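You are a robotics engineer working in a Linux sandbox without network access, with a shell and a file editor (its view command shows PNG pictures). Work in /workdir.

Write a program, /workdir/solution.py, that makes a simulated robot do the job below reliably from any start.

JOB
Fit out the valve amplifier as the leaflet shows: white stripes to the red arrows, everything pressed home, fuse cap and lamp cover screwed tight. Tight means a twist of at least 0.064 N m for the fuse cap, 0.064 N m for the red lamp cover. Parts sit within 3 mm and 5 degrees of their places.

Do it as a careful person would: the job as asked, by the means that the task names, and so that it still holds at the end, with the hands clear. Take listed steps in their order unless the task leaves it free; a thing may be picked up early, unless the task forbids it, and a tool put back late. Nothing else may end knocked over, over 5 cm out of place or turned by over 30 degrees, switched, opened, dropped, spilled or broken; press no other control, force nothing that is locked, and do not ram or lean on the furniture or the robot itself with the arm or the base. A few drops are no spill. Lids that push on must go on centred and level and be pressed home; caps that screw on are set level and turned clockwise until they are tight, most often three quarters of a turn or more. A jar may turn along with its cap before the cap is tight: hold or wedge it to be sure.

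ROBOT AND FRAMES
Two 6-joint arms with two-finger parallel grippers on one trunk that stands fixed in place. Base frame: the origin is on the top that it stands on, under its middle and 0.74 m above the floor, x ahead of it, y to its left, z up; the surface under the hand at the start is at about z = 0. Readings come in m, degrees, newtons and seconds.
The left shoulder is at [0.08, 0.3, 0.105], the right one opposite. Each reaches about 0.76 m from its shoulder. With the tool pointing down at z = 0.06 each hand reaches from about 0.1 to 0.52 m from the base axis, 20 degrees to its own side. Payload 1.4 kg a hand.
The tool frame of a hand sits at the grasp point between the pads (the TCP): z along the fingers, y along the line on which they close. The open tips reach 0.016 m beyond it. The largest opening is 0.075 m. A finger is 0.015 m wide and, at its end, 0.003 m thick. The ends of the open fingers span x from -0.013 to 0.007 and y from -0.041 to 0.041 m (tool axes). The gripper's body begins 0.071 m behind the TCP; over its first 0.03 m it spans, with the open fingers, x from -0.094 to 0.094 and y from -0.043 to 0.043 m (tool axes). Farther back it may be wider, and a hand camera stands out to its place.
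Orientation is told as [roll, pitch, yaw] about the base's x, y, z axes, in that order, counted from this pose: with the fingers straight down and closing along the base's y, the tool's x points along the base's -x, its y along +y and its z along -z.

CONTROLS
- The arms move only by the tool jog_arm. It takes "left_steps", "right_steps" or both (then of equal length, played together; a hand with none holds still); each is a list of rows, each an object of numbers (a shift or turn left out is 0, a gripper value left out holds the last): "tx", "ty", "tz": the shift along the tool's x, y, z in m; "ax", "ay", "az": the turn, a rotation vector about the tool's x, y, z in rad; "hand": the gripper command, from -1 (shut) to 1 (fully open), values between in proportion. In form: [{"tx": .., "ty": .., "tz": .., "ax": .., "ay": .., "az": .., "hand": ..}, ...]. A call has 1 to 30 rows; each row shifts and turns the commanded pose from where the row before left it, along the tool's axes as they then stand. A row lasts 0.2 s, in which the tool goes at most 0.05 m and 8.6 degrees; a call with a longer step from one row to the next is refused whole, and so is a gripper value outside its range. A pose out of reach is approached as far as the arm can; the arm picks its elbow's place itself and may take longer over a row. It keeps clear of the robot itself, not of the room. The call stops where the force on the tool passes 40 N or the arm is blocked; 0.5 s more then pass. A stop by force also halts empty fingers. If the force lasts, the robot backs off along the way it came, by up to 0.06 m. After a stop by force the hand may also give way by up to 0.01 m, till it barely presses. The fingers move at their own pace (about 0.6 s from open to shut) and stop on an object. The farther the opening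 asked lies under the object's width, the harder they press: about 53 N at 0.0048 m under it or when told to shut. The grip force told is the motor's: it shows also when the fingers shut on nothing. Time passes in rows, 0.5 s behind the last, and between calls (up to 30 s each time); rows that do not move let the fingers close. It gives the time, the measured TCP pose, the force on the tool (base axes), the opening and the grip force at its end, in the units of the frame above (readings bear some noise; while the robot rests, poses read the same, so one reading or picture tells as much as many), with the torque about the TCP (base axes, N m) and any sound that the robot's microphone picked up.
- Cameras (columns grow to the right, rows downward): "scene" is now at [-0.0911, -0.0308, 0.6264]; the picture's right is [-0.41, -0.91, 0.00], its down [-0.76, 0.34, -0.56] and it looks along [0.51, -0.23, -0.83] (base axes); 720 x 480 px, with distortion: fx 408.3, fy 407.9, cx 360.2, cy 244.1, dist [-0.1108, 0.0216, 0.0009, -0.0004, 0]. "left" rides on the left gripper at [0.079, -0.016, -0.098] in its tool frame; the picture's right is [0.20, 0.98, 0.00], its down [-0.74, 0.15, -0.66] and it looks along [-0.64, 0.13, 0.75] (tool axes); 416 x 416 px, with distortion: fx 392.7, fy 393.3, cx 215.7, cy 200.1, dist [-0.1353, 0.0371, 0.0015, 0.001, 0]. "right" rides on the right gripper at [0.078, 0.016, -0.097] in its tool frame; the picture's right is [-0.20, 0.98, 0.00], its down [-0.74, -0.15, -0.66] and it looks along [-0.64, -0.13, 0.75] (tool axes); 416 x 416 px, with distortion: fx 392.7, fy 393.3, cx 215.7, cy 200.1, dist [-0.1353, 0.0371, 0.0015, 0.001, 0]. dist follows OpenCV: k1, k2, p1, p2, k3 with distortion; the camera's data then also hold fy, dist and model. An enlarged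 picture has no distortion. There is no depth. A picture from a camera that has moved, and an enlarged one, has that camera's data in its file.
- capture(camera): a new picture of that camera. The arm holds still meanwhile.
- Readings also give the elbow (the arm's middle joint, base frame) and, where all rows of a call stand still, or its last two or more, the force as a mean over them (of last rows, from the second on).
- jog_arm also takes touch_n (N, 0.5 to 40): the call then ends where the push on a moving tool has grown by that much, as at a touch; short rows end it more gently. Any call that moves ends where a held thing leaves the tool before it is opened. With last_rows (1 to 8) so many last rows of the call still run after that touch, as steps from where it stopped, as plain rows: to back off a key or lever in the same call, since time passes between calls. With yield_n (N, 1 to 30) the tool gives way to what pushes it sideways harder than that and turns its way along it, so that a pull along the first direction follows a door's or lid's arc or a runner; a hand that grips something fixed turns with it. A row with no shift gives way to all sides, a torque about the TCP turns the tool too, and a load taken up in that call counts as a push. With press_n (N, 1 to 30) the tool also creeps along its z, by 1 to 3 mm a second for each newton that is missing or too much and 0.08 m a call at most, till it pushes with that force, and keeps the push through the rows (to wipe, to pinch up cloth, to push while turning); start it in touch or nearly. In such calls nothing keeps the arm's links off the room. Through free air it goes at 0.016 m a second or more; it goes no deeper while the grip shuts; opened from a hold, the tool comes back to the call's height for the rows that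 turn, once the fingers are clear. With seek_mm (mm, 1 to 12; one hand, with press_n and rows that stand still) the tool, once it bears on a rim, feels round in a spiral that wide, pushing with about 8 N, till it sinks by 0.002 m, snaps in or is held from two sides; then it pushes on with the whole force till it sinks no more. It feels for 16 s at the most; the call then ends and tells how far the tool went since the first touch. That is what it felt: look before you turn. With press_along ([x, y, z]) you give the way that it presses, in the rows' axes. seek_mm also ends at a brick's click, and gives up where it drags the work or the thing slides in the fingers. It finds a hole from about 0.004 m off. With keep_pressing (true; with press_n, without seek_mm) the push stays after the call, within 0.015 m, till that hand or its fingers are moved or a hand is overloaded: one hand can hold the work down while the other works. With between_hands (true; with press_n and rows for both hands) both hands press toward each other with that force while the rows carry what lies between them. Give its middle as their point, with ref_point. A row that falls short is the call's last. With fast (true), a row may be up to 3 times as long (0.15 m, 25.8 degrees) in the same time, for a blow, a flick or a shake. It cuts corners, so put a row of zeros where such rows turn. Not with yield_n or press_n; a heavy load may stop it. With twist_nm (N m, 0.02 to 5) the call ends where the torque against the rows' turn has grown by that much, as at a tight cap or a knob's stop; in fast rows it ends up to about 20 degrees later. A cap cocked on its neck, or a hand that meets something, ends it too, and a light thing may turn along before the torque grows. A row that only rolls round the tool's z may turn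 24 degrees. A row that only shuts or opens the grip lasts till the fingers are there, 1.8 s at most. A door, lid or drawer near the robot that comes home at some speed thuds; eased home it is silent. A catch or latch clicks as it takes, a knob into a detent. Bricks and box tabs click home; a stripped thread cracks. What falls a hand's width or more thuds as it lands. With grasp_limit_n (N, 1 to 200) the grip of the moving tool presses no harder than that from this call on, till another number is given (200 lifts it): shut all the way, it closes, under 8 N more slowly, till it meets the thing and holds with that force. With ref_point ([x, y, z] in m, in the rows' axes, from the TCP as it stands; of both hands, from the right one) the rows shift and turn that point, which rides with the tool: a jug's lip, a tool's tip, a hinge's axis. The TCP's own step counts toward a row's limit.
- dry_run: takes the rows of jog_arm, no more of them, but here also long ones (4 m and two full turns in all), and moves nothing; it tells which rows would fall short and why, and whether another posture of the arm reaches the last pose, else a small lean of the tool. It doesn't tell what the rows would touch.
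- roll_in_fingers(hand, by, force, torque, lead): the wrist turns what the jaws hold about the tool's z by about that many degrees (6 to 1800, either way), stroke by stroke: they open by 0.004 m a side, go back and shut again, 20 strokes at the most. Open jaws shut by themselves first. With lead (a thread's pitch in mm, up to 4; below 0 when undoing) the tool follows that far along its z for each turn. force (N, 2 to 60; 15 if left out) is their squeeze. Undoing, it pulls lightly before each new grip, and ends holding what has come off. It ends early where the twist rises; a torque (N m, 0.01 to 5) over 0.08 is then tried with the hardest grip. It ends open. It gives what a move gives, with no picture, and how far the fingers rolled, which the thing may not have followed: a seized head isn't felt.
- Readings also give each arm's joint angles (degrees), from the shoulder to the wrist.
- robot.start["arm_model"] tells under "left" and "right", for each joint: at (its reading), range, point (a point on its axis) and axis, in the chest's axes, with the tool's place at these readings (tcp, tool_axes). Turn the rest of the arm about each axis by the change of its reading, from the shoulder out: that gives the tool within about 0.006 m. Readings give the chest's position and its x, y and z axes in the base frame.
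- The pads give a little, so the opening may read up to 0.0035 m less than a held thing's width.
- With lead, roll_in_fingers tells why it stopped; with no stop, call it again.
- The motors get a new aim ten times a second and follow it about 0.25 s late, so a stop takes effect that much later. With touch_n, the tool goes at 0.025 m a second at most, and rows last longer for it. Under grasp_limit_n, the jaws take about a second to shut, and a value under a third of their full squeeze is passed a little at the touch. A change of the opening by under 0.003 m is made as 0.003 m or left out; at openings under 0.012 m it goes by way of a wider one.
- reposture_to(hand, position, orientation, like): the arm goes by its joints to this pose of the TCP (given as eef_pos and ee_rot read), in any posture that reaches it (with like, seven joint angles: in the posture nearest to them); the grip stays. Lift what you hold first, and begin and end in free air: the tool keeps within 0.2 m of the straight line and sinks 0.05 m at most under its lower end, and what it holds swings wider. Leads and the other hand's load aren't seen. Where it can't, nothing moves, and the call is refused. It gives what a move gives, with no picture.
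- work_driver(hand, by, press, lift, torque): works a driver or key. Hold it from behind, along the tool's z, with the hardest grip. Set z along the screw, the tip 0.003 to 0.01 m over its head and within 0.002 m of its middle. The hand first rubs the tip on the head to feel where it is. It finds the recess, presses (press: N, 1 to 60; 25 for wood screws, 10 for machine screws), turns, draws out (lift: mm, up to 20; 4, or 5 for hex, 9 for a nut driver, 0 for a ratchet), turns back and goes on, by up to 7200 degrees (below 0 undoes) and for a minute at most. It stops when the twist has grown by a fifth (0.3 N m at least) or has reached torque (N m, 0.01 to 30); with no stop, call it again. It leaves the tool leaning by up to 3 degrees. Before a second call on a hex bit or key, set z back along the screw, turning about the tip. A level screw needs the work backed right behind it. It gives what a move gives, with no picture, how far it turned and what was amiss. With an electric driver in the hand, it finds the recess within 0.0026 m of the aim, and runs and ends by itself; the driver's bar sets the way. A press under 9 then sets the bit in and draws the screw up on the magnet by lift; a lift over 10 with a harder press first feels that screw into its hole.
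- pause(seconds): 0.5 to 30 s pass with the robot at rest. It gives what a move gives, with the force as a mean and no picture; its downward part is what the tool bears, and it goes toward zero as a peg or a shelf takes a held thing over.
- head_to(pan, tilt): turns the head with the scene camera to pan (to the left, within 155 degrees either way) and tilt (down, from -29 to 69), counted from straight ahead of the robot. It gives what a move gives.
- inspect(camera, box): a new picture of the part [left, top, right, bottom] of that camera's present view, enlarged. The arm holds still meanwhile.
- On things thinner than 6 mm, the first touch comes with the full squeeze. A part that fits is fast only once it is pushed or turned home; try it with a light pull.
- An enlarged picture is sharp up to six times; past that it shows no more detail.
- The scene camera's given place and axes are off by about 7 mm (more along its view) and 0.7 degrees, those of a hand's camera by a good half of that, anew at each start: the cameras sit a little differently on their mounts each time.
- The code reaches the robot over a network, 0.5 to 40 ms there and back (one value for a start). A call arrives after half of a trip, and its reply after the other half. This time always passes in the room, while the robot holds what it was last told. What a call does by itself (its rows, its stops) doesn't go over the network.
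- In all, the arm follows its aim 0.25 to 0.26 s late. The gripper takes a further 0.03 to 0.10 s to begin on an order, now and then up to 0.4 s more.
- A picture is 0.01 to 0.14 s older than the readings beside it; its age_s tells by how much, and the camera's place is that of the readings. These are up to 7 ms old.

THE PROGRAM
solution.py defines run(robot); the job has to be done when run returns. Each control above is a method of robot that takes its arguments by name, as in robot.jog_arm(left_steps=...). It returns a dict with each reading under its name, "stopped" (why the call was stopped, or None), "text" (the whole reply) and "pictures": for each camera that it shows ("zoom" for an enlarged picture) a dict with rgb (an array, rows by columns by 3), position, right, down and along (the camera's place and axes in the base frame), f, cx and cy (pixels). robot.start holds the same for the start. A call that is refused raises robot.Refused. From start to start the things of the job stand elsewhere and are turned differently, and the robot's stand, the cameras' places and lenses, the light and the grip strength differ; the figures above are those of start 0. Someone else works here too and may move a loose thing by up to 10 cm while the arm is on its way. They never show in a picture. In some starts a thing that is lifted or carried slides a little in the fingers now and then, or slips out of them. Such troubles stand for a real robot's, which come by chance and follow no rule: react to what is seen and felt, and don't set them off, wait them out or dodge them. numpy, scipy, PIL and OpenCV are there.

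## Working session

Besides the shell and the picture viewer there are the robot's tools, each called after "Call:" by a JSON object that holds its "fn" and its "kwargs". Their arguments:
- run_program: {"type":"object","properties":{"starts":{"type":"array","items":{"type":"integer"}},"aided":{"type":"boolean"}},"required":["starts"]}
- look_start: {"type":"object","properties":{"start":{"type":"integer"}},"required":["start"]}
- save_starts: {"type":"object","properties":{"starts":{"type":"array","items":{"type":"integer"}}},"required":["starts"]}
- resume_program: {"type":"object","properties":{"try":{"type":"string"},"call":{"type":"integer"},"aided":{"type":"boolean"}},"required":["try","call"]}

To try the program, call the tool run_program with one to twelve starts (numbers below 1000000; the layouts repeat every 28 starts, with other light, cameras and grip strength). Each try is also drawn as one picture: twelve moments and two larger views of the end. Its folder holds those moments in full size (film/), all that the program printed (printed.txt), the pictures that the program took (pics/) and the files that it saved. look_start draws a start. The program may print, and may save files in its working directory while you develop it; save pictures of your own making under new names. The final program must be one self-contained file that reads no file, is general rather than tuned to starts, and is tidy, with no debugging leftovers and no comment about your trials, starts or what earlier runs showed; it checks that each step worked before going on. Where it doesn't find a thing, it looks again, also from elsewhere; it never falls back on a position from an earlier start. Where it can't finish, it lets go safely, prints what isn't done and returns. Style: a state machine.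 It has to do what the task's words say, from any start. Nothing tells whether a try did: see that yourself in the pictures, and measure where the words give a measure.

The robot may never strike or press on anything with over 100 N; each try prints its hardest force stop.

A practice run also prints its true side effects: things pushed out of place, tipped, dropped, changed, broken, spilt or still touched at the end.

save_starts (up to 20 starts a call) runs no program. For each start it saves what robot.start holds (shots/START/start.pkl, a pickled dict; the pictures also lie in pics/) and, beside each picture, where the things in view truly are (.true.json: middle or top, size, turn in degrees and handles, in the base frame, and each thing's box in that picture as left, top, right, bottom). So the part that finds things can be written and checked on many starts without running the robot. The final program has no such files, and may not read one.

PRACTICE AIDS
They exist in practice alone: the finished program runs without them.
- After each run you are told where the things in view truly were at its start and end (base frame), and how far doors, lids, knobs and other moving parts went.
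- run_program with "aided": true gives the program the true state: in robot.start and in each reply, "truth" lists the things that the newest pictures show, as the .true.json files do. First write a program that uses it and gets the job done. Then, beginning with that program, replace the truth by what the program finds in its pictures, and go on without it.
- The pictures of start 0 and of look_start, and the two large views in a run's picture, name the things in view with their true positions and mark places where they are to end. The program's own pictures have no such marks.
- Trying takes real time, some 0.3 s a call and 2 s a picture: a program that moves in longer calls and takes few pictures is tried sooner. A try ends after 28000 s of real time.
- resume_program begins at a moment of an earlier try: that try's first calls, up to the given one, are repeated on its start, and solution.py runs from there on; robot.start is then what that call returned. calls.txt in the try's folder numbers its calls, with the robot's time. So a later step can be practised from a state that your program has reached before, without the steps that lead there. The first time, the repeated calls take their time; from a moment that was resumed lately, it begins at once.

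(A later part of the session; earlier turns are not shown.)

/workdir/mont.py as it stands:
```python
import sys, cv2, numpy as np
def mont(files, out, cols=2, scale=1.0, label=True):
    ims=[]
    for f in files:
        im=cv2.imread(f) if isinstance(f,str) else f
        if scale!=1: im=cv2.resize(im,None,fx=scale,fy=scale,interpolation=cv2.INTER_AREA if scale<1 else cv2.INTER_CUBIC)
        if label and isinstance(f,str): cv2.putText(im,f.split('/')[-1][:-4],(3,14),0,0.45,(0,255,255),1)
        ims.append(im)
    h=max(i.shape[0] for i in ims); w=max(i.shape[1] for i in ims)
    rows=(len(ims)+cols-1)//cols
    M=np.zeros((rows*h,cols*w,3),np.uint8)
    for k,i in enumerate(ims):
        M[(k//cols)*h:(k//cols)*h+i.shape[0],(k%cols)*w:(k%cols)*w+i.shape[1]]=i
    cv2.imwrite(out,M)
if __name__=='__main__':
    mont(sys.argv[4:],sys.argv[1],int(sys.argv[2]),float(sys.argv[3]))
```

```bash
cd /workdir; cat src/50_parts.py
```

```text
# ----------------------------------------------------------------------------
# The parts and the bench
# ----------------------------------------------------------------------------

@dataclass(eq=False)
class Kind:
    """A sort of part, round about its z, with the foot at z = 0. The tables are in mm.

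    body:     (height, radius) along its outside
    look:     (height, radius, colour) along the surface that shows, each colour for the stretch up to there
    mark:     colour and height of the patch by which it is spotted
    holds:    the heights at which it can be pinched
    stripe:   the heights between which its white stripe lies
    """

    name: str
    count: int
    body: list
    look: list
    mark: tuple
    holds: tuple
    stripe: tuple = None

    def __post_init__(self):
        self.heights, self.radii = np.array(self.body).T * MM
        self.length, self.radius = self.heights[-1], self.radii.max()
        self.least = 0.42 if self.stripe else 0.5 if self.length > 0.05 else 0.55

    def radius_at(self, height):
        return np.interp(height, self.heights, self.radii)


def valve(name, count, colour, base_top, glass, plates, holds):
    """A valve: pins, a striped base, and clear glass with grey plates and a silvered dome inside."""
    low, high, radius = plates
    top = glass[-1][0]
    look = [(2, 0, None), (2, 9.8, None), (14, 9.8, "grey" if colour == "black" else None), (14, 14, colour), (base_top, 14, colour),
            (base_top, 5, None), (low, 5, None), (low, radius, "grey"), (high, radius, "grey"), (high, 5, "grey"), (top - 9, 5, None),
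            (top - 9, 10, None), (top - 4, 8, "grey"), (top - 2, 0, "grey"), (base_top, 14, None)]
    look += [(height, width - 0.4, "glass") for height, width in glass]
    return Kind(name, count, [(0, 10), (13.9, 10), (14, 14.2), (base_top, 14.2)] + glass, look, (colour, 24), holds,
                (17, base_top - 2))


TALL = valve("tall valve", 2, "black", 33, [(37, 16), (90, 16), (97, 12), (100, 5)], (43, 81, 10.5), (52, 66, 80))
RECTIFIER = valve("rectifier valve", 1, "red", 36, [(78, 19), (96, 13), (106, 12.5), (112, 5)], (47, 92, 9.5), (26, 76, 103))
SHORT = valve("short valve", 3, "brown", 33, [(35, 13.6), (67, 13.6), (73, 10), (76, 4)], (43, 58, 9.5), (25, 46, 58))
CAPACITOR = Kind("blue capacitor", 2, [(0, 10), (13.9, 10), (14, 14.2), (27.9, 14.2), (28, 17), (80, 17), (82, 15)],
                 [(2, 0, None), (2, 9.8, None), (14, 9.8, None), (14, 14.2, "black"), (28, 14.2, "black"), (28, 16, "blue"),
                  (29, 17, "blue"), (80, 17, "blue"), (82, 15, "blue"), (82, 13.5, "blue"), (82, 0, "metal")], ("blue", 55),
                 (42, 56, 70), (16, 26))
SHIELD = Kind("valve shield", 3, [(0, 17.5), (68, 17.2), (70, 15.5)],
              [(68, 0, None), (68, 16.3, "grey"), (0, 16.5, "inside"), (0, 17.5, "steel"), (68, 17.2, "steel"), (70, 15.5, "steel"),
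               (70, 7.5, "steel"), (70, 0, "inside")], ("pale", 35), (22, 40, 56))
KNOB = Kind("cream knob", 4, [(0, 11.5), (2.9, 11.5), (3, 9.6), (17, 8.3)],
            [(9, 0, None), (9, 3, None), (0, 3, None), (0, 11.5, "cream"), (3, 11.5, "cream"), (3, 9.6, "cream"),
             (16, 8.4, "cream"), (17, 7.6, "cream"), (17, 0, "cream")], ("cream", 10), (9, 12))
COVER = Kind("red lamp cover", 1, [(0, 10), (10, 10), (14, 8.3), (19, 7.8), (23, 5.3), (25, 1)],
             [(20, 0, None), (20, 7, "dark"), (0, 7, "dark"), (0, 9.8, "red"), (10, 9.6, "red"), (14, 8.2, "red"),
              (19, 7.7, "red"), (22, 6.2, "red"), (24, 3.8, "red"), (25, 0, "red")], ("red", 12), (7, 16))
CAP = Kind("fuse cap", 1, [(0, 10), (18, 10)],
           [(15, 0, None), (15, 7, "black"), (0, 7, "black"), (0, 9.7, "black"), (16, 9.5, "black"), (18, 8, "black"), (18, 0, "black")],
           ("black", 9), (9, 13))
BULB = Kind("pilot bulb", 1, [(0, 4.3), (12, 4.3), (22, 4.6), (26, 2)],
            [(0, 0, None), (0, 4.3, "brass"), (12, 4.3, "brass"), (14, 4.6, "cream"), (22, 4.6, "cream"), (24.8, 3.2, "cream"),
             (26, 0, "cream")], ("cream", 20), (19,))
FUSE = Kind("white fuse", 1, [(0, 3), (32, 3)],
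            [(0, 0, None), (0, 3.1, "grey"), (6, 3.1, "grey"), (6, 2.9, None), (26, 2.9, "pale"), (26, 3.1, None), (32, 3.1, "grey"),
             (32, 0, "grey")], ("pale", 22), (27,))
KINDS = [CAPACITOR, SHORT, RECTIFIER, COVER, KNOB, SHIELD, BULB, TALL, CAP, FUSE]
STANDERS, SCREWED = (KNOB, CAP, BULB, FUSE), (CAP, COVER)

FUSE_IN_STAND = Kind("fuse in its stand", 1, [(0, 9), (12, 9), (12.1, 3), (32, 3)],
                     [(0, 9, None), (12, 9, "dark"), (12, 4, "dark"), (12, 2.9, None), (26, 2.9, "pale"), (26, 3.1, None),
                      (32, 3.1, "grey"), (32, 0, "grey")], None, ())
FUSE_POST = Kind("fuse holder", 1, [(0, 9.5), (24, 6.6)],
                 [(0, 9.5, None), (17.5, 9.5, "black"), (17.5, 6.6, "black"), (23, 6.6, None), (24, 6.2, "steel"), (24, 3.5, "steel"),
                  (24, 0, "black")], None, ())
LAMP_POST = Kind("lamp holder", 1, [(0, 9.5), (12, 6.5)],
                 [(0, 9.5, None), (6, 9.5, "steel"), (6, 6.5, "steel"), (12, 6.5, "steel"), (12, 0, "steel")], None, ())
SOCKET = Kind("valve socket", 8, [(0, 15.8), (3.5, 15.8)], [], None, ())
SHAFT = Kind("knob shaft", 4, [(0, 5.5), (13, 3)], [], None, ())

STRIPE_ANGLES = np.arange(180) * 2 * DEG


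def resting_frame(foot, axis):
    """A frame for a part that has just been found: the raised stripe of a lying valve is mostly to one side."""
    return along_axis(axis, foot, (-1, 0, 0) if abs(axis[2]) > 0.8 else np.cross(UP, axis))


@dataclass(eq=False)
class Part:
    """A part; the x of its frame points to where its stripe is or most likely is.

    It is fitted if it is to stay in the seat that it is in.
    """

    kind: Kind
    frame: np.ndarray
    quality: float = 0.0
    seat: "Seat" = None
    fitted: bool = False
    oriented: bool = False
    examined: bool = False
    handled: bool = False
    safe: bool = False
    setbacks: int = 0
    shunned: list = field(default_factory=list)
    stripe_seen: bool = False
    no_stripe: np.ndarray = field(default_factory=lambda: np.zeros(len(STRIPE_ANGLES), bool))

    def point(self, height):
        return self.frame[:3, 3] + np.multiply.outer(height, self.frame[:3, 2])

    @property
    def middle(self):
        return self.point(self.kind.length / 2)

    @property
    def stands(self):
        return abs(self.frame[2, 2]) > 0.8

    @property
    def is_tipped(self):
        return self.stands and abs(self.frame[2, 2]) < np.cos(9 * DEG)

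    def move_to(self, foot, axis):
        """Takes a new pose and keeps the spin, unless the part is turned end for end."""
        if axis @ self.frame[:3, 2] > 0:
            self.frame = along_axis(axis, foot, self.frame[:3, 0])
        else:
            self.frame, self.stripe_seen, self.no_stripe = resting_frame(foot, axis), False, np.zeros_like(self.no_stripe)

    @property
    def sure(self):
        return self.handled or self.quality > self.kind.least

    @property
    def suspect(self):
        """Whether so many tries to take it have failed that it may not be there at all."""
        return not self.handled and self.setbacks >= 2

    @property
    def in_rack(self):
        return bool(self.kind.stripe) and self.stands and abs(self.frame[2, 3] - RACK_FOOT) < 0.006

    @property
    def in_stand(self):
        return self.kind is FUSE and self.stands and abs(self.frame[2, 3] - TRAY_TOP) < 0.003

    @property
    def depth(self):
        """How far it has to be drawn straight up to come free."""
        return self.seat.rim - self.seat.level + 0.011 if self.seat else 0.025 * (self.in_rack or self.in_stand)

    def dislike(self, side, joints):
        """A cost for postures near those in which something has gone wrong with this part."""
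        return sum(2.5 * np.exp(-(sweep(joints, bad) / 3) ** 2) for arm, bad in self.shunned if arm == side)

    def corners(self):
        return np.concatenate([solid.corners() for solid in self.solids()])

    def solids(self):
        kind = self.kind
        if kind.stripe:
            return [cylinder(self.frame, 0.0142, 0.002, 0.04), cylinder(self.frame, kind.radius, 0.028, kind.length)]
        return [cylinder(self.frame, kind.radius, 0, kind.length)]

    def spheres(self):
        """Spheres (x, y, z, radius) that fill the part, in its own frame."""
        kind, spheres = self.kind, []
        ball = min(kind.radius / 2, 0.006)
        for height in np.linspace(ball, kind.length - ball, 2 + int(kind.length / 0.022)):
            out = max(kind.radius_at(height) - ball, 0)
            spheres += [(out * x, out * y, height, ball) for x, y, _ in circle(6)]
        return np.array(spheres)


DECK_MIDDLE, DECK_HALF = (0.004, -0.002), (0.095, 0.19)
FUSE_HOLDER, LAMP_HOLDER = (-0.0637, -0.086), (-0.0637, -0.148)
RACK_HALF, RACK_TOP, RACK_FOOT = (0.124, 0.062), 0.022, 0.008
RACK_HOLES = [(x, y) for x in (-0.093, -0.031, 0.031, 0.093) for y in (-0.031, 0.031)]
TRAY_HALF, TRAY_TOP = (0.124, 0.07), 0.008
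FUSE_STANDS, STAND_TOP = [(-0.092, 0.04), (-0.092, -0.006)], 0.02
LEAFLET_LEAN, LEAFLET_HEIGHT, LEAFLET_HALF = 30 * DEG, 0.305, 0.21
MAT = (-0.405, -0.5), (0.375, 0.55)


def on_mat(site, points, border=0.0):
    flat = apply(inverse(site), points)[..., :2]
    return np.all((flat > np.add(MAT[0], border)) & (flat < np.subtract(MAT[1], border)), -1)


def beside(frame, half, points):
    """How far points lie beside a board."""
    return np.linalg.norm(np.maximum(abs(apply(inverse(frame), points)[..., :2]) - half, 0), axis=-1)


class Bench:
    """The chassis, what stands round it, and the parts that are known.

    The site is where the chassis was first seen. The deck counts as ground once a part has been lost.
    """

    def __init__(self, chassis):
        self.site, self.chassis, self.parts, self.has_lost = chassis, chassis, [], False
        self.rack, self.tray = chassis @ flat_pose(0.02, 0.288, 0), chassis @ flat_pose(0.02, -0.3, 0)
        self.leaflet = chassis @ flat_pose(0.18, -0.002, 0)

    @property
    def deck(self):
        return self.chassis @ flat_pose(*DECK_MIDDLE, 0)

    def move_chassis(self, chassis):
        """Takes a better pose of the chassis, and with it of what is so far only known by it."""
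        change, self.site, self.chassis = chassis @ inverse(self.site), chassis, chassis
        self.rack, self.tray, self.leaflet = change @ self.rack, change @ self.tray, change @ self.leaflet

    def push_chassis(self, chassis):
        """Takes the pose to which the chassis has been pushed, with all that is on it."""
        for part in self.parts:
            if beside(self.deck, DECK_HALF, part.middle) == 0 and part.middle[2] > DECK_Z:
                part.frame = chassis @ inverse(self.chassis) @ part.frame
        self.chassis = chassis

    def fixtures(self):
        """What both hides things and stands in the way."""
        chassis = self.chassis
        sheet = self.leaflet @ pose(axis_turn(1, LEAFLET_LEAN))
        return trunk_solids() + [
            box(self.deck, (-DECK_HALF[0], -DECK_HALF[1], -0.1), (*DECK_HALF, DECK_Z)),
            box(chassis, (0.042, -0.181, 0), (0.087, -0.093, 0.124)), box(chassis, (0.042, 0.131, 0), (0.091, 0.184, 0.105)),
            cylinder(chassis, 0.0095, 0, 0.075, FUSE_HOLDER), cylinder(chassis, 0.0066, 0, 0.081, FUSE_HOLDER),
            cylinder(chassis, 0.0095, 0, 0.0625, LAMP_HOLDER), cylinder(chassis, 0.0066, 0, 0.069, LAMP_HOLDER),
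            box(self.rack, (-RACK_HALF[0], -RACK_HALF[1], -0.1), (*RACK_HALF, RACK_TOP)),
            box(self.tray, (-TRAY_HALF[0], -TRAY_HALF[1], -0.1), (*TRAY_HALF, TRAY_TOP)),
            box(sheet, (0, -LEAFLET_HALF, 0), (0.004, LEAFLET_HALF, LEAFLET_HEIGHT)),
            cylinder(self.site, 0.095, -0.1, 0.03, (0.095, 0.505))]

    def obstacles(self, without=()):
        site = self.site
        room = [box(site, (-1, MAT[0][1] - 0.2, 0), (1, MAT[0][1] - 0.005, 1.5)), box(site, (MAT[1][0], -1, 0), (0.6, 1.5, 1.5)),
                box(self.leaflet, (0.06, -LEAFLET_HALF, 0), (0.2, LEAFLET_HALF, 0.1)),
                box(site, (0.1, 0.68, 0), (0.4, 1.2, 0.28)), cylinder(site, 0.06, 0, 0.075, (0.095, 0.505))]
        room += [cylinder(self.chassis, 0.003, 0, 0.069, shaft) for shaft in SHAFTS]
        room += [cylinder(self.tray, 0.009, 0, STAND_TOP, stand) for stand in FUSE_STANDS]
        return self.fixtures() + room + [solid for part in self.parts if part not in without for solid in part.solids()]

    def missing(self, kind):
        return sum(part.kind is kind and part.sure and not part.suspect for part in self.parts) < kind.count

    def loose(self, kind=None):
        return [part for part in self.parts if not part.fitted and kind in (None, part.kind)]

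    def part_in(self, seat):
        return next((part for part in self.parts if part.seat is seat), None)

    def move_rack(self, rack):
        for part in self.parts:
            if part.in_rack:
                part.frame = rack @ inverse(self.rack) @ part.frame
        self.rack = rack

    def ground(self, sight, pixels):
        """Where the rays of these pixels meet the ground."""
        places = sight.picture.on_level(pixels, 0.001)
        for frame, half, top in ((self.tray, TRAY_HALF, TRAY_TOP), (self.rack, RACK_HALF, RACK_TOP)):
            above = sight.picture.on_level(pixels, top + 0.001)
            inside = [np.all(abs(apply(inverse(frame), points)[:, :2]) < np.add(half, 0.002), 1) for points in (above, places)]
            places = np.where(np.any(inside, 0)[:, None], above, places)
        above = sight.picture.on_level(pixels, DECK_Z + 0.001)
        return np.where(self.has_lost & (beside(self.deck, DECK_HALF, above) == 0)[:, None], above, places)

    def ground_cells(self):
        """Points just above all the open ground."""
        cells = apply(self.site, level_grid(*np.transpose(MAT), 0.008, 0.015).reshape(-1, 3))
        cells[:, 2] += np.minimum(self.level_at(cells), DECK_Z if self.has_lost else RACK_TOP)
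        return cells[(gaps(self.fixtures(), cells[:, None], 0.005, floor=False) > 0) & (self.chance_of_parts(cells) > 0)]

    def chance_of_parts(self, points):
        """How likely a part is to be at these places: within an arm's reach, and hardly behind the leaflet."""
        reach = np.min([np.linalg.norm(points - arm_root(side), axis=1) for side in SIDES], 0)
        chance = (reach < 0.72) * on_mat(self.site, points, 0.015) * np.interp(points[:, 0], (0.03, 0.12), (0.0, 1.0))
        return chance * np.where(self.is_open(points), 1.0, 0.1)

    def is_open(self, points):
        """Whether these places lie over the mat, and not over the leaflet's foot."""
        flat = apply(inverse(self.leaflet), points)
        return on_mat(self.site, points) & ((flat[..., 0] < 0) | (abs(flat[..., 1]) > LEAFLET_HALF))

    def level_at(self, points):
        """The height of the mat, the tray, the rack or the deck at these places."""
        boards = ((self.tray, TRAY_HALF, TRAY_TOP), (self.rack, RACK_HALF, RACK_TOP), (self.deck, DECK_HALF, DECK_Z))
        return np.max([top * (beside(frame, half, points) == 0) for frame, half, top in boards], 0)

    def hole_near(self, point):
        """The bottom of the rack's nearest hole."""
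        holes = apply(self.rack, np.insert(RACK_HOLES, 2, RACK_FOOT, axis=1))
        return holes[np.argmin(np.linalg.norm(holes - point, axis=1))]

    def stood(self, kind, place, upright=True):
        """The foot and axis of a part that stands at that place."""
        ground = self.level_at(place)
        ground = RACK_FOOT if kind.stripe and upright and ground == RACK_TOP else ground
        return np.array([*place[:2], ground if upright else ground + kind.length]), UP if upright else -UP

    def rested(self, part, way=1):
        """The foot and axis with which a part rests that is about as it is thought to be, or else the other way round."""
        axis = way * part.frame[:3, 2]
        if part.seat or part.is_tipped:
            return part.frame[:3, 3], axis if part.is_tipped else UP
        return self.stood(part.kind, part.middle, axis[2] > 0) if part.stands else self.laid(part.kind, part.middle, heading(axis))

    def laid(self, kind, middles, headings):
        """Feet and axes of a part that has come to lie at these places, maybe with one end up on the tray."""
        level = np.stack([np.cos(headings), np.sin(headings), 0 * headings], -1)
        along = np.union1d(kind.heights, np.linspace(0, kind.length, 9)) - kind.length / 2
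        radii = kind.radius_at(along + kind.length / 2)
        off = beside(self.tray, TRAY_HALF, middles[..., None, :] + along[:, None] * level[..., None, :])
        on_tray = np.where(off < radii, TRAY_TOP + np.sqrt(np.maximum(radii ** 2 - off ** 2, 0)), 0)
        ground = self.level_at(middles)[..., None]
        least = np.maximum(radii + ground * (ground > TRAY_TOP), on_tray)
        rises = np.arange(-12, 13) * DEG * (1 if kind.length > 0.03 else 0.42)
        middle_z = (least[..., None, :] - rises[:, None] * along).max(-1)
        rise = rises[np.argmin(middle_z + 1e-4 * abs(rises), -1)]
        axes = unit(level + rise[..., None] * UP)
        return middles * (1, 1, 0) + middle_z.min(-1)[..., None] * UP - axes * kind.length / 2, axes


@dataclass(eq=False)
class Seat:
    """A place on the chassis, in the leaflet's step.

    A part's foot has to pass the ledges, of which the first is the rim, finds its way in from as far off as the play,
    and is let go at the level, from where it may still drop. The camera sees both best when the foot is
    as high as the view over the rim. Where there is a slide, the part is slid in aslant from so far off;
    it is below zero if the part has the hole.
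    """

    step: int
    kind: Kind
    place: tuple
    ledges: tuple
    level: float
    play: float
    snaps: bool = False
    holder: Kind = None
    view: float = 0.012
    drop: float = 0.0
    slide: float = 0.0
    slant: float = 12 * DEG
    done: bool = False
    redone: bool = False
    setbacks: int = 0

    @property
    def rim(self):
        return self.ledges[0]

    @property
    def lift(self):
        return self.rim - self.level + self.view

    def frame(self, chassis):
        return chassis @ flat_pose(*self.place, np.pi, self.level)


def leaflet_seats():
    sockets = [(2, TALL, BACK_SOCKETS[0]), (2, TALL, BACK_SOCKETS[1]), (2, RECTIFIER, BACK_SOCKETS[2])]
    sockets += [(3, CAPACITOR, place) for place in FRONT_SOCKETS[3:]] + [(4, SHORT, place) for place in FRONT_SOCKETS[:3]]
    seats = [Seat(step, kind, place, (SOCKET_Z,), 0.045, 0.0013, True, SOCKET) for step, kind, place in sockets]
    seats += [Seat(5, SHIELD, place, (0.045 + SHORT.length, 0.078, SOCKET_Z), 0.055, 0.0013, True) for place in FRONT_SOCKETS[:3]]
    seats += [Seat(6, FUSE, FUSE_HOLDER, (0.081,), 0.063, 0.0005, holder=FUSE_POST, view=0.018, drop=0.006, slide=0.0022),
              Seat(6, BULB, LAMP_HOLDER, (0.069,), 0.06, 0.0007, holder=LAMP_POST, view=0.022, drop=0.003, slide=0.0022),
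              Seat(7, CAP, FUSE_HOLDER, (0.089, 0.0805), 0.078, 0.0007, holder=FUSE_POST, view=0.018),
              Seat(7, COVER, LAMP_HOLDER, (0.083, 0.07), 0.066, 0.0007, holder=LAMP_POST, view=0.018)]
    return seats + [Seat(8, KNOB, place, (0.069,), 0.059, 0.001, True, SHAFT, slide=-0.0022) for place in SHAFTS]
```

```bash
cd /workdir; grep -n -v -E "search|hover miss|twist|push" runs/042_start56/log.txt | grep -n -i -E "cover|TROUBLE" | cut -c1-260 | head -80
```

```text
4:4:  52 survey cpu 34.2 ['blue capacitor', 'short valve', 'red lamp cover', 'cream knob', 'valve shield'] unseen 996
357:427: 898 TROUBLE in approach : no valve shield shows where it was expected
358:428: 898 recover cpu 0.0 
554:684:1475 choose cpu 1.4 === red lamp cover at [-211.7 -120.3   12.1] stands 1 may_seat 1 cost 1.4 right
557:687:1484 TROUBLE in approach : the red lamp cover does not show from above the hold
558:688:1484 recover cpu 0.0 
561:692:1488 choose cpu 1.3 === red lamp cover at [-213.8 -121.    12.5] stands 1 may_seat 1 cost 2.8 right
564:695:1497 TROUBLE in approach : the red lamp cover does not show from above the hold
565:696:1497 recover cpu 0.0 
569:701:1511 survey cpu 4.3 ['red lamp cover'] unseen 924
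571:718:1571 choose cpu 1.3 === red lamp cover at [-215.3 -121.5   11.9] stands 1 may_seat 1 cost 3.7 right
574:721:1584 TROUBLE in approach : the red lamp cover does not show from above the hold
575:722:1584 recover cpu 0.0 
579:727:1597 survey cpu 3.8 ['red lamp cover'] unseen 926
580:744:1658 choose cpu 1.3 === red lamp cover at [-214.  -121.    13.6] stands 1 may_seat 1 cost 4.2 right
581:745:1662    tipped loose red lamp cover q 0.75 tilt 23 [-210.3 -119.8    1.7]
584:748:1670 TROUBLE in approach : the red lamp cover does not show from above the hold
585:749:1670 recover cpu 0.0 
589:754:1684 survey cpu 4.2 ['red lamp cover'] unseen 935
592:775:1754 choose cpu 1.1 === red lamp cover at [-216.  -117.1   13.5] stands 1 may_seat 1 cost 6.1 right
595:778:1769 TROUBLE in approach : the red lamp cover does not show from above the hold
596:779:1769 recover cpu 0.0 
600:784:1783 survey cpu 4.1 ['red lamp cover'] unseen 925
```

```bash
cd /workdir; sed -n 1,30p runs/042_start56/log.txt | cut -c1-240; sed -n 680,790p runs/042_start56/log.txt | cut -c1-240
```

```text
  42 prepare cpu 3.0 
  43 check_chassis cpu 0.2 
  52    rack scene n 6 True el 56 d [2.2 0.6] 0.1 cam moved [ 0.4 -0.   0.5] [-0. -0. -0.]
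  52 survey cpu 34.2 ['blue capacitor', 'short valve', 'red lamp cover', 'cream knob', 'valve shield'] unseen 996
  85 search cpu 1.1 ['blue capacitor', 'short valve', 'red lamp cover', 'cream knob', 'valve shield'] unseen 865
  88 search cpu 2.4 ['blue capacitor', 'short valve', 'red lamp cover', 'cream knob', 'valve shield'] unseen 758
  92    tipped loose cream knob q 0.67 tilt 5 [  52.6 -284.5    7.8]
  92 search cpu 1.6 ['blue capacitor', 'short valve', 'red lamp cover'] unseen 669
  95 search cpu 0.7 ['blue capacitor', 'short valve', 'red lamp cover'] unseen 575
  97 search cpu 1.8 ['red lamp cover'] unseen 493
 101 search cpu 0.6 ['red lamp cover'] unseen 439
 106 search cpu 0.9 ['red lamp cover'] unseen 399
 112 search cpu 0.5 ['red lamp cover'] unseen 377
 118    tipped loose cream knob q 0.72 tilt 2 [  52.1 -284.6    7. ]
 118 search cpu 1.2 ['red lamp cover'] unseen 369
 125 search cpu 0.7 ['red lamp cover'] unseen 294
 131 search cpu 0.9 ['red lamp cover'] unseen 266
 136 search cpu 0.7 ['red lamp cover'] unseen 251
 142 search cpu 0.9 ['red lamp cover'] unseen 188
 146 search cpu 0.9 ['red lamp cover'] unseen 147
 146 search cpu 0.1 ['red lamp cover'] unseen 124
 146 choose cpu 4.8 === short valve at [147.  124.2  13.8] stands 0 may_seat 0 cost 9.5 right
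 154    check #1 q 0.56 moved [-0.2 -1.2 -0.3] stripe 0 or 1 
 163    check #2 q 0.58 moved [-2.8  0.9  0. ] stripe 0 or 1 
 163    level 0.7 -> [ 0.  -0.  -0.3]
 163 approach cpu 8.3 
 174    settled in 5.0 s [-0.5  0.   8. ]
 175    take w 25.8 miss [-0.4  0.5  7.6] F [-0.4 -0.4  3.8] toolz [ 22.   31.6 -92.3] lean 77
 176    inhand #3 q 0.54 reg 0 stripe 0 d [ 4.3  0.5 -1.5] [-1.1 -3.1  0. ] foot [180.8 118.7  37.6] 
 176 grasp cpu 0.5 
1465    ! jog_arm stopped in row 5 (right hand): the held thing left the tool; the commanded pose is now the measured one
1471    twist 0.37 w 18.9 z 97.3 F [-0.1 -0.5  3. ]
1473    twist 0.40 w 18.9 z 97.4 F [ 0.  -1.6  0.8]
1475 screw cpu 1.1 
1475 choose cpu 1.4 === red lamp cover at [-211.7 -120.3   12.1] stands 1 may_seat 1 cost 1.4 right
1479    check #162 q 0.44 moved [-1.9 -0.8  0.4] stripe 0 or 1 
1484    check #163 q 0.22 moved [0. 0. 0.] stripe 0 or 1 
1484 TROUBLE in approach : the red lamp cover does not show from above the hold
1484 recover cpu 0.0 
1484 search cpu 0.0 [] unseen 67
1484 choose cpu 0.0 
1488 check_chassis cpu 0.1 
1488 choose cpu 1.3 === red lamp cover at [-213.8 -121.    12.5] stands 1 may_seat 1 cost 2.8 right
1494    check #164 q 0.44 moved [-1.7 -0.4 -0.5] stripe 0 or 1 
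1497    check #165 q 0.30 moved [0. 0. 0.] stripe 0 or 1 
1497 TROUBLE in approach : the red lamp cover does not show from above the hold
1497 recover cpu 0.0 
1497 search cpu 0.0 ['red lamp cover'] unseen 67
1497 choose cpu 1.4 
1503 check_chassis cpu 0.1 
1511    rack scene n 8 True el 56 d [2.8 0.9] 0.1 cam moved [0.6 0.1 0.7] [ 0.  -0.1 -0. ]
1511 survey cpu 4.3 ['red lamp cover'] unseen 924
1518 search cpu 0.4 ['red lamp cover'] unseen 783
1519 search cpu 0.4 ['red lamp cover'] unseen 699
1521 search cpu 0.3 ['red lamp cover'] unseen 604
1523 search cpu 0.3 ['red lamp cover'] unseen 507
1525 search cpu 0.3 ['red lamp cover'] unseen 445
1528 search cpu 0.3 ['red lamp cover'] unseen 406
1533 search cpu 0.5 ['red lamp cover'] unseen 365
1536    tipped loose cream knob q 0.69 tilt 3 [  51.6 -284.     7. ]
1536 search cpu 0.6 ['red lamp cover'] unseen 354
1542 search cpu 0.3 ['red lamp cover'] unseen 336
1548 search cpu 0.3 ['red lamp cover'] unseen 325
1554 search cpu 0.4 ['red lamp cover'] unseen 224
1560 search cpu 0.3 ['red lamp cover'] unseen 209
1565 search cpu 0.5 ['red lamp cover'] unseen 153
1571 search cpu 0.3 ['red lamp cover'] unseen 129
1571 search cpu 0.2 ['red lamp cover'] unseen 83
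1571 choose cpu 1.3 === red lamp cover at [-215.3 -121.5   11.9] stands 1 may_seat 1 cost 3.7 right
1578    check #166 q 0.39 moved [1.5 0.6 1.7] stripe 0 or 1 
1584    check #167 q 0.26 moved [0. 0. 0.] stripe 0 or 1 
1584 TROUBLE in approach : the red lamp cover does not show from above the hold
1584 recover cpu 0.0 
1584 search cpu 0.0 ['red lamp cover'] unseen 78
1584 choose cpu 1.2 
1589 check_chassis cpu 0.1 
1597    rack scene n 8 True el 56 d [2.7 0.7] 0.0 cam moved [0.6 0.  0.7] [ 0.  -0.1 -0. ]
1597 survey cpu 3.8 ['red lamp cover'] unseen 926
1604 search cpu 0.4 ['red lamp cover'] unseen 797
1606 search cpu 0.3 ['red lamp cover'] unseen 692
1608 search cpu 0.3 ['red lamp cover'] unseen 614
1609 search cpu 0.3 ['red lamp cover'] unseen 512
1612 search cpu 0.3 ['red lamp cover'] unseen 453
1615 search cpu 0.3 ['red lamp cover'] unseen 405
1619 search cpu 0.5 ['red lamp cover'] unseen 363
1625 search cpu 0.3 ['red lamp cover'] unseen 342
1631 search cpu 0.3 ['red lamp cover'] unseen 327
1637 search cpu 0.3 ['red lamp cover'] unseen 225
1643 search cpu 0.3 ['red lamp cover'] unseen 210
1647 search cpu 0.3 ['red lamp cover'] unseen 205
1649 search cpu 0.4 ['red lamp cover'] unseen 162
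1656 search cpu 0.3 ['red lamp cover'] unseen 128
1658 search cpu 0.5 ['red lamp cover'] unseen 71
1658 search cpu 0.0 ['red lamp cover'] unseen 71
1658 choose cpu 1.3 === red lamp cover at [-214.  -121.    13.6] stands 1 may_seat 1 cost 4.2 right
1662    tipped loose red lamp cover q 0.75 tilt 23 [-210.3 -119.8    1.7]
1662    check #168 q 0.62 moved [ 3.5  5.9 -1.1] stripe 0 or 1 
1670    check #169 q 0.28 moved [0. 0. 0.] stripe 0 or 1 
1670 TROUBLE in approach : the red lamp cover does not show from above the hold
1670 recover cpu 0.0 
1670 search cpu 0.0 ['red lamp cover'] unseen 71
1670 choose cpu 1.2 
1676 check_chassis cpu 0.2 
1684    rack scene n 8 True el 56 d [2.7 0.7] -0.0 cam moved [0.5 0.  0.7] [ 0.  -0.1 -0. ]
1684 survey cpu 4.2 ['red lamp cover'] unseen 935
1691 search cpu 0.4 ['red lamp cover'] unseen 800
1692    tipped loose cream knob q 0.71 tilt 1 [  51.  -284.     6.7]
1692 search cpu 0.6 ['red lamp cover'] unseen 720
1694 search cpu 0.3 ['red lamp cover'] unseen 619
1696 search cpu 0.3 ['red lamp cover'] unseen 530
1698 search cpu 0.3 ['red lamp cover'] unseen 468
1701 search cpu 0.3 ['red lamp cover'] unseen 412
1707 search cpu 0.6 ['red lamp cover'] unseen 362
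1711 search cpu 0.3 ['red lamp cover'] unseen 350
1716 search cpu 0.3 ['red lamp cover'] unseen 338
1718 search cpu 0.3 ['red lamp cover'] unseen 329
1724 search cpu 0.4 ['red lamp cover'] unseen 275
1726 search cpu 0.2 ['red lamp cover'] unseen 252
1732 search cpu 0.3 ['red lamp cover'] unseen 223
1738 search cpu 0.2 ['red lamp cover'] unseen 206
1743 search cpu 0.3 ['red lamp cover'] unseen 189
1748 search cpu 0.2 ['red lamp cover'] unseen 167
1754 search cpu 0.5 ['red lamp cover'] unseen 91
1754 search cpu 0.0 ['red lamp cover'] unseen 81
1754    would not reach right [4.]
1754 choose cpu 1.1 === red lamp cover at [-216.  -117.1   13.5] stands 1 may_seat 1 cost 6.1 right
1762    check #170 q 0.72 moved [ 5.6  2.  -1.4] stripe 0 or 1 
1769    check #171 q 0.24 moved [0. 0. 0.] stripe 0 or 1 
1769 TROUBLE in approach : the red lamp cover does not show from above the hold
1769 recover cpu 0.0 
1769 search cpu 0.0 ['red lamp cover'] unseen 80
1769 choose cpu 1.2 
1775 check_chassis cpu 0.2 
1783    rack scene n 8 True el 56 d [2.6 0.7] 0.1 cam moved [0.5 0.  0.7] [ 0.  -0.1 -0. ]
1783 survey cpu 4.1 ['red lamp cover'] unseen 925
1790 search cpu 0.4 ['red lamp cover'] unseen 792
1791 search cpu 0.5 ['red lamp cover'] unseen 718
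1794 search cpu 0.3 ['red lamp cover'] unseen 627
1795 search cpu 0.3 ['red lamp cover'] unseen 522
1797 search cpu 0.3 ['red lamp cover'] unseen 469
1800 search cpu 0.3 ['red lamp cover'] unseen 420
```

```bash
cd /workdir; rm -f /tmp/a.png; python3 mont.py /tmp/a.png 4 0.5 runs/042_start56/m/16[2-9].jpg runs/042_start56/m/17[01].jpg; ls runs/042_start56 | head -20; cat src/65_edges.py
```

```text
calls.txt
film
film.png
log.txt
m
pics
printed.txt
solution.py


# ----------------------------------------------------------------------------
# Measuring a part exactly by its edges
# ----------------------------------------------------------------------------

@dataclass
class Contour:
    """What shows as edges: rims, the sides of opaque and of clear stretches, and bends where they form the outline.

    All are (height, radius) in mm; a bend is given as its number in the first opaque stretch.
    """

    opaque: list
    rims: list
    clear: tuple = ()
    bends: tuple = ()

    def edges(self, eye, spacing):
        """Points on the edges that show from a place in the part's frame, and the ways in which the edges run."""
        eye, points, runs = eye / MM, [], []
        for line in (*self.opaque, *self.clear):
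            for (z0, r0), (z1, r1) in zip(line, line[1:]):
                slope = (r1 - r0) / (z1 - z0)
                cosine = (r0 + slope * (eye[2] - z0)) / np.hypot(*eye[:2])
                count = round((z1 - z0) * np.hypot(*unit(eye - z0 * UP)[:2]) / spacing / (1 + (line in self.clear)))
                for angle in heading(eye) + np.array([1, -1]) * np.arccos(cosine) if abs(cosine) < 1 else ():
                    out, rise = np.array([np.cos(angle), np.sin(angle), 0]), (np.arange(count)[:, None] + 0.5) / max(count, 1) * (z1 - z0)
                    points.append((r0 + slope * rise) * out + (z0 + rise) * UP)
                    runs.append(np.tile(unit(slope * out + UP), (count, 1)))
        for (z, radius), bend in [(rim, 0) for rim in self.rims] + [(self.opaque[0][bend], bend) for bend in self.bends]:
            ring = circle(int(5 * radius / spacing))
            if bend:
                below, above = (ring @ eye - radius - (r - radius) / (h - z) * (eye[2] - z) for h, r in self.opaque[0][bend - 1:bend + 2:2])
                ring = ring[below * above < 0]
            points.append(radius * ring + z * UP)
            runs.append(np.cross(UP, ring))
        points, runs = np.concatenate(points), np.concatenate(runs)
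        rays, shows = eye - points, np.ones(len(points), bool)
        nearest = -np.sum(points[:, :2] * rays[:, :2], 1) / np.sum(rays[:, :2] ** 2, 1)
        for heights, radii in map(np.transpose, self.opaque):
            levels = np.clip(heights, heights[0] + 0.01, heights[-1] - 0.01)
            shares = np.column_stack([nearest, (levels - points[:, 2:]) / (rays[:, 2:] + 1e-9)])
            x, y, z = np.moveaxis(points[:, None] + shares[..., None] * rays[:, None], -1, 0)
            shows &= ~np.any((shares > 0) & (np.hypot(x, y) < np.interp(z, heights, radii, 0, 0) - 0.1), 1)
        return points[shows] * MM, runs[shows]


def valve_contour(base_top, micas, getter, glass):
    base, discs = [(14, 12.7), (15, 14.3), (base_top, 14.3)], [[(z - 0.3, 10.7), (z + 0.3, 10.7)] for z in micas]
    return Contour([base, *discs, getter], base + [getter[0]] + [(z, 10.7) for z in micas], [[(base_top, 12.8)] + glass])


CONTOURS = {
    TALL: valve_contour(32.4, (43.4, 80.5), [(92.8, 14), (97.4, 10.8), (99.4, 4)],
                        [(37, 16), (89.9, 15.9), (94.8, 14.3), (98.5, 9), (100, 3)]),
    RECTIFIER: valve_contour(36.5, (48, 92), [(104.2, 12), (108.7, 10.7), (111, 3)],
                             [(43.4, 14), (76.8, 19.3), (88, 16.5), (94.6, 13.1), (104, 12.8), (109, 10.8)]),
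    SHORT: valve_contour(32.4, (44, 57.2), [(72, 10.3), (73.8, 7.5), (75.2, 3)], [(36.6, 13.7), (67.2, 13.8), (71.3, 12), (74.2, 7.7), (76, 3)]),
    CAPACITOR: Contour([[(14, 12.7), (15, 14.3), (28, 14.3)], [(28, 15.7), (29, 16.9), (80.3, 16.9), (82, 14.6)]],
                       [(14, 12.7), (15, 14.3), (28, 15.7), (29, 16.9), (82, 14.6), (82, 13.5)]),
    SHIELD: Contour([[(0, 17.6), (7.3, 17.6), (9, 17.15), (67.9, 17.15), (70, 15.2)]],
                    [(0, 17.6), (0, 16.4), (67.9, 17.15), (70, 15.2), (70, 7.5)]),
    KNOB: Contour([[(0, 11.65), (3, 11.65)], [(3, 10.2), (16.2, 9.1), (17, 8.15)]], [(0, 11.65), (3, 11.65), (17, 8.15)]),
    COVER: Contour([[(0, 10.05), (11.8, 10.05), (12.6, 9.15), (20, 8.65), (24, 5.8), (25.6, 0.5)]], [(0, 10), (0, 7)], bends=(1, 3, 4)),
    CAP: Contour([[(0, 10.05), (16, 10.05), (18, 8.6)]], [(0, 10.05), (18, 8.6)]),
    BULB: Contour([[(0, 4.45), (14, 4.45)], [(14, 4.55), (22.5, 4.75), (26, 3.3)]], [(0, 4.45), (14, 4.55), (26, 3.3)]),
    FUSE: Contour([[(0, 3.15), (6, 3.15)], [(6, 2.95), (26, 2.95)], [(26, 3.15), (32, 3.15)]], [(0, 3.15), (6, 3.15), (26, 3.15), (32, 3.15)]),
    FUSE_IN_STAND: Contour([[(0, 9), (11.7, 9)], [(12, 2.95), (26, 2.95)], [(26, 3.15), (32, 3.15)]], [(0, 9), (11.7, 9), (26, 3.15), (32, 3.15)]),
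    FUSE_POST: Contour([[(0, 9.5), (19.1, 9.5)], [(20, 6.55), (25.2, 6.55)]], [(19.1, 9.5), (20, 6.55), (25.2, 6.55), (25.2, 3.3)]),
    SOCKET: Contour([[(0, 16.05), (3.5, 16.05)]], [(3.5, 16.05)]),
    SHAFT: Contour([[(3, 3), (14, 3)]], [(3, 3), (14, 3)]),
    LAMP_POST: Contour([[(0, 9.5), (7, 9.5)], [(7, 6.6), (13, 6.6)]], [(6.8, 9.5), (13, 6.6), (13.5, 5.3)]),
}


def edges_across(sight, pixels, normals, reach):
    """For each pixel, how far off along its normal the strongest edges lie, and how clear they are."""
    steps, along = np.arange(-int(reach) - 3, int(reach) + 4), normals[:, ::-1] * (1, -1)
    lines = np.mean([sight.rgb(pixels[:, None] + steps[:, None] * normals[:, None] + side * along[:, None]) for side in (-1.2, 0, 1.2)], 0)
    slope = np.linalg.norm(lines[:, 2:] - lines[:, :-2], axis=-1)
    before, here, after = slope[:, :-2], slope[:, 1:-1], slope[:, 2:]
    clear = np.where((here > before) & (here >= after), np.tanh((here / np.sqrt(lines[:, 2:-2].mean(-1) + 10)) ** 2 / 3), 0)
    places = steps[2:-2] + 0.5 * (before - after) / np.minimum(before - 2 * here + after, -1e-6)
    best = np.argsort(-clear * np.exp(-0.5 * (steps[2:-2] / reach) ** 2), axis=1)[:, :6]
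    return np.take_along_axis(places, best, 1), np.take_along_axis(clear, best, 1)


def fit_edges(sight, kind, frame, pivot, moves):
    """Fits a part to the edges in a picture; returns its frame and the share of its edges that are met.

    The moves are shifts and turns about the pivot by which it may well be off.
    """
    picture, total, scale = sight.picture, np.zeros(len(moves)), sight.picture.scale_at(pivot)
    fine, chance = max(0.00015 / scale, 0.6), np.random.default_rng(0)

    def moved(offsets):
        return pose(place=pivot) @ from_step(offsets @ moves) @ pose(place=-pivot) @ frame

    for doubt in (1.0, 0.15):
        now = moved(total)
        local, runs = CONTOURS[kind].edges(apply(inverse(now), sight.eye), max(kind.radius / MM / 14, 0.4))
        points = apply(now, local)
        shows = sight.sees(points)
        if shows.sum() < 20:
            return frame, 0.0
        points, runs = points[shows], runs[shows] @ now[:3, :3].T
        pixels = picture.project(points)
        normals = unit(picture.project(points + 1e-4 * runs) - pixels)[:, ::-1] * (1, -1)
        shifts = moves[:, None, :3] + np.cross(moves[:, None, 3:], points - pivot)
        effects = np.sum((picture.project(points + 0.01 * shifts) - pixels) * normals, -1) / 0.01
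        spread = doubt * np.percentile(np.linalg.norm(effects, axis=0), 80)
        places, clear = edges_across(sight, pixels, normals, 2.5 * spread + 3 * fine)
        offsets = doubt * chance.normal(size=(int(50 * doubt), len(moves))) * np.linspace(0, 1.5, int(50 * doubt))[:, None]
        for width in np.geomspace(max(0.4 * spread, 1.5 * fine), fine, 10):
            votes = clear * np.exp(-0.5 * ((places - (offsets @ effects)[..., None]) / width) ** 2)
            weights = votes / (votes.sum(-1, keepdims=True) + 0.2) * 25 / len(points) / width ** 2
            normal = np.einsum("mn,in,jn->mij", weights.sum(-1), effects, effects) + np.eye(len(moves))
            offsets = np.linalg.solve(normal, ((weights * places).sum(-1) @ effects.T - total)[..., None])[..., 0]
        met = votes.max(-1).mean(1)
        best = np.argmax(met - 0.005 * np.sum((offsets + total) ** 2, 1))
        total = total + offsets[best]
    return moved(total), float(met[best]) * min(shows.mean() / 0.3, 1)


def fit_near(sight, kind, frame, pivot, moves, starts, judge=lambda *fit: fit):
    """The best fit from the frame itself and from some starts, which are given as multiples of the moves."""
    fits = []
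    for offsets in [np.zeros(len(moves)), *starts]:
        step = offsets @ moves
        start = pose(place=pivot) @ from_step(step) @ pose(place=-pivot) @ frame
        fitted, met = judge(*fit_edges(sight, kind, start, pivot + step[:3], moves))
        fits.append((met - 0.03 * offsets.any(), fitted, met))
    return max(fits, key=lambda fit: fit[0])[1:]


def fit_tipped(sight, kind, frame):
    """Fits a small part that stands about there, but may be cocked on something."""
    ways, middle, axis = circle(8), apply(frame, kind.length / 2 * UP), np.sign(frame[2, 2]) * UP
    moves, starts = np.diag([0.002, 0.002, 0.0015, 5 * DEG, 5 * DEG, 0]), np.hstack([1.5 * ways + 0.8 * UP, 4.6 * np.cross(UP, ways)])
    frame, _ = fit_near(sight, kind, along_axis(axis, middle - kind.length / 2 * axis), middle, moves, starts)
    return fit_edges(sight, kind, frame, middle, moves)


def end_on(sight, part, reach):
    """The moves that show if a camera looks along a long part from close by, which are mostly those across its view; else None."""
    ray = unit(part.middle - sight.eye)
    if part.kind.length > 0.05 and abs(ray @ part.frame[:3, 2]) > END_ON and sight.picture.scale_at(part.middle) < 0.0005:
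        return np.array([reach, reach, 0.4 * reach, 1 * DEG, 1 * DEG, 0])[:, None] * np.kron(np.eye(2), along_axis(ray, ray)[:3, :3].T)
    return None


def base_share(sight, kind, frame):
    """How much a valve's base has its own colour, as far as it is in view."""
    if not kind.stripe:
        return 1.0
    points = apply(frame, np.linspace(*kind.stripe, 4)[:, None, None] * MM * UP + 0.0143 * circle(24))
    shows = sight.sees(points) & (circle(24) @ frame[:3, :3].T @ unit(sight.eye - points.mean((0, 1))) > 0.4)
    shares = sight.share(sight.picture.project(points), COLOURS.index(kind.look[3][2]))
    return (shares[shows].sum() + 3) / (shows.sum() + 3)


def refit(sight, bench, part, reach=0.003):
    """Fits a resting part anew, in each way of resting that is still in question; returns how surely it shows."""
    kind, fits = FUSE_IN_STAND if part.in_stand else part.kind, []
    across = end_on(sight, part, reach) if part.examined else None
    starts = [bench.rested(part, way) for way in ((1,) if part.oriented or part.stands or across is not None else (1, -1))]
    if kind in STANDERS and not part.handled and not part.stands or part.is_tipped and not part.seat:
        starts.append(bench.stood(kind, part.middle))
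    for foot, axis in starts:
        start, stands = along_axis(axis, foot), abs(axis[2]) > 0.8
        moves = np.diag([reach, reach, 0.0015, 1 * DEG, 1 * DEG, 0 if stands else reach / kind.length]) if across is None else across
        frame, met = fit_near(sight, kind, start, part.middle, moves, 1.8 * circle(4) @ np.eye(3, 6))
        if (part.examined or stands > part.stands) and met < part.kind.least:
            wider = fit_near(sight, kind, start, part.middle, moves, 3.6 * circle(10) @ np.eye(3, 6))[0]
            wider, better = fit_edges(sight, kind, wider, part.middle, moves)
            frame, met = (wider, better) if better > met + 0.03 else (frame, met)
        if stands and kind.length < 0.03 and sight.picture.camera != "scene" and 0.2 < met < kind.least + 0.1:
            tipped, better = fit_tipped(sight, kind, start)
            frame, met = (tipped, better) if better > max(met + 0.15, kind.least + 0.1) else (frame, met)
        met *= 1 if part.examined else min(base_share(sight, kind, frame) / 0.3, 1)
        fits.append((met + 0.05 * stands, met, frame))
    fits.sort(key=lambda fit: -fit[0])
    _, met, frame = fits[0]
    if met > DOUBTFUL * part.kind.least:
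        part.move_to(frame[:3, 3], frame[:3, 2])
        part.oriented |= met > part.kind.least and (len(fits) > 1 and met - fits[1][1] > 0.12 or part.stands)
        study(sight, part)
    return met


def pinched(kind, grip):
    """How a part sits in the tool's frame once the pads have centred it and squared it up, and the height at which they hold it."""
    foot, axis = grip[:3, 3], grip[:3, 2].copy()
    crosswise = abs(axis[1]) < 0.6
    height = np.clip((np.array([0, 0, TIP_Z - 0.005]) - foot) @ axis, 0, kind.length) if crosswise else kind.length / 2
    pinch = (foot + height * axis) * (1, 0, 1)
    axis = unit(axis * (1, not crosswise, 1))
    return along_axis(axis, pinch - height * axis, grip[:3, 0]), height


def fit_held(sight, part, tool):
    """Fits a part between the fingers: as it was, as it has slid down, or anywhere near; returns the share of its edges that are met."""
    kind, squared = part.kind, pinched(part.kind, inverse(tool) @ part.frame)
    pinch, least, skew = apply(tool @ squared[0], squared[1] * UP), DOUBTFUL * kind.least, 4 * DEG if kind.length > 0.05 else 10 * DEG
    pads, across = tool[:3, 1], abs(unit(part.middle - sight.eye) @ part.frame[:3, 2]) > END_ON
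    down = unit(pads * pads[2] - UP)
    ways = np.kron(np.eye(2), [np.cross(pads, down), pads, down])
    still = np.array([0.0008, 0.0004, 0.0008, 0.7 * DEG, 1 * DEG, 0.7 * DEG])[:, None] * ways
    slid = np.array([0.0012, 0.0005, 0.003, 1.5 * DEG, 2 * DEG, 1.5 * DEG])[:, None] * ways
    loose = np.array([0.003, 0.0005, 0.003, 1.5 * DEG, 5 * DEG, 1.5 * DEG])[:, None] * ways
    if across:
        still[3::2] = slid[3::2] = loose[3::2] = 0
        still[:3, :3] -= 0.7 * np.outer(still[:3, :3] @ part.frame[:3, 2], part.frame[:3, 2])

    def likely(frame, met):
        grip = inverse(tool) @ frame
        square, height = pinched(kind, grip)
        off = np.linalg.norm(apply(grip, height * UP) - apply(square, height * UP)) > 0.003 or grip[:3, 2] @ square[:3, 2] < np.cos(skew)
        return (part.frame, min(met, 0.6 * kind.least)) if off else (frame, met)

    frame, met = likely(*fit_edges(sight, kind, part.frame, pinch, still))
    lower, near = np.outer((1.5, 3), np.eye(6)[2]), 1.8 * np.vstack([np.eye(6)[::2], -np.eye(6)[::2]])
    far = np.array([(x, 0, z, 0, turn, 0) for x, z, turn in itertools.product((-3, 0, 3), (-3, 0, 3), (-4, 0, 4))])
    for moves, starts, gain in ((slid, lower, 0.05), (loose, near, 0.12), (loose, far, 0.05)):
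        if starts is not far or met < least:
            other, better = fit_near(sight, kind, tool @ squared[0], pinch, moves, starts, likely)
            if better > max(met + gain + 0.1 * across, least):
                frame, met = other, better
    if met > least:
        part.move_to(frame[:3, 3], frame[:3, 2])
    return met
```

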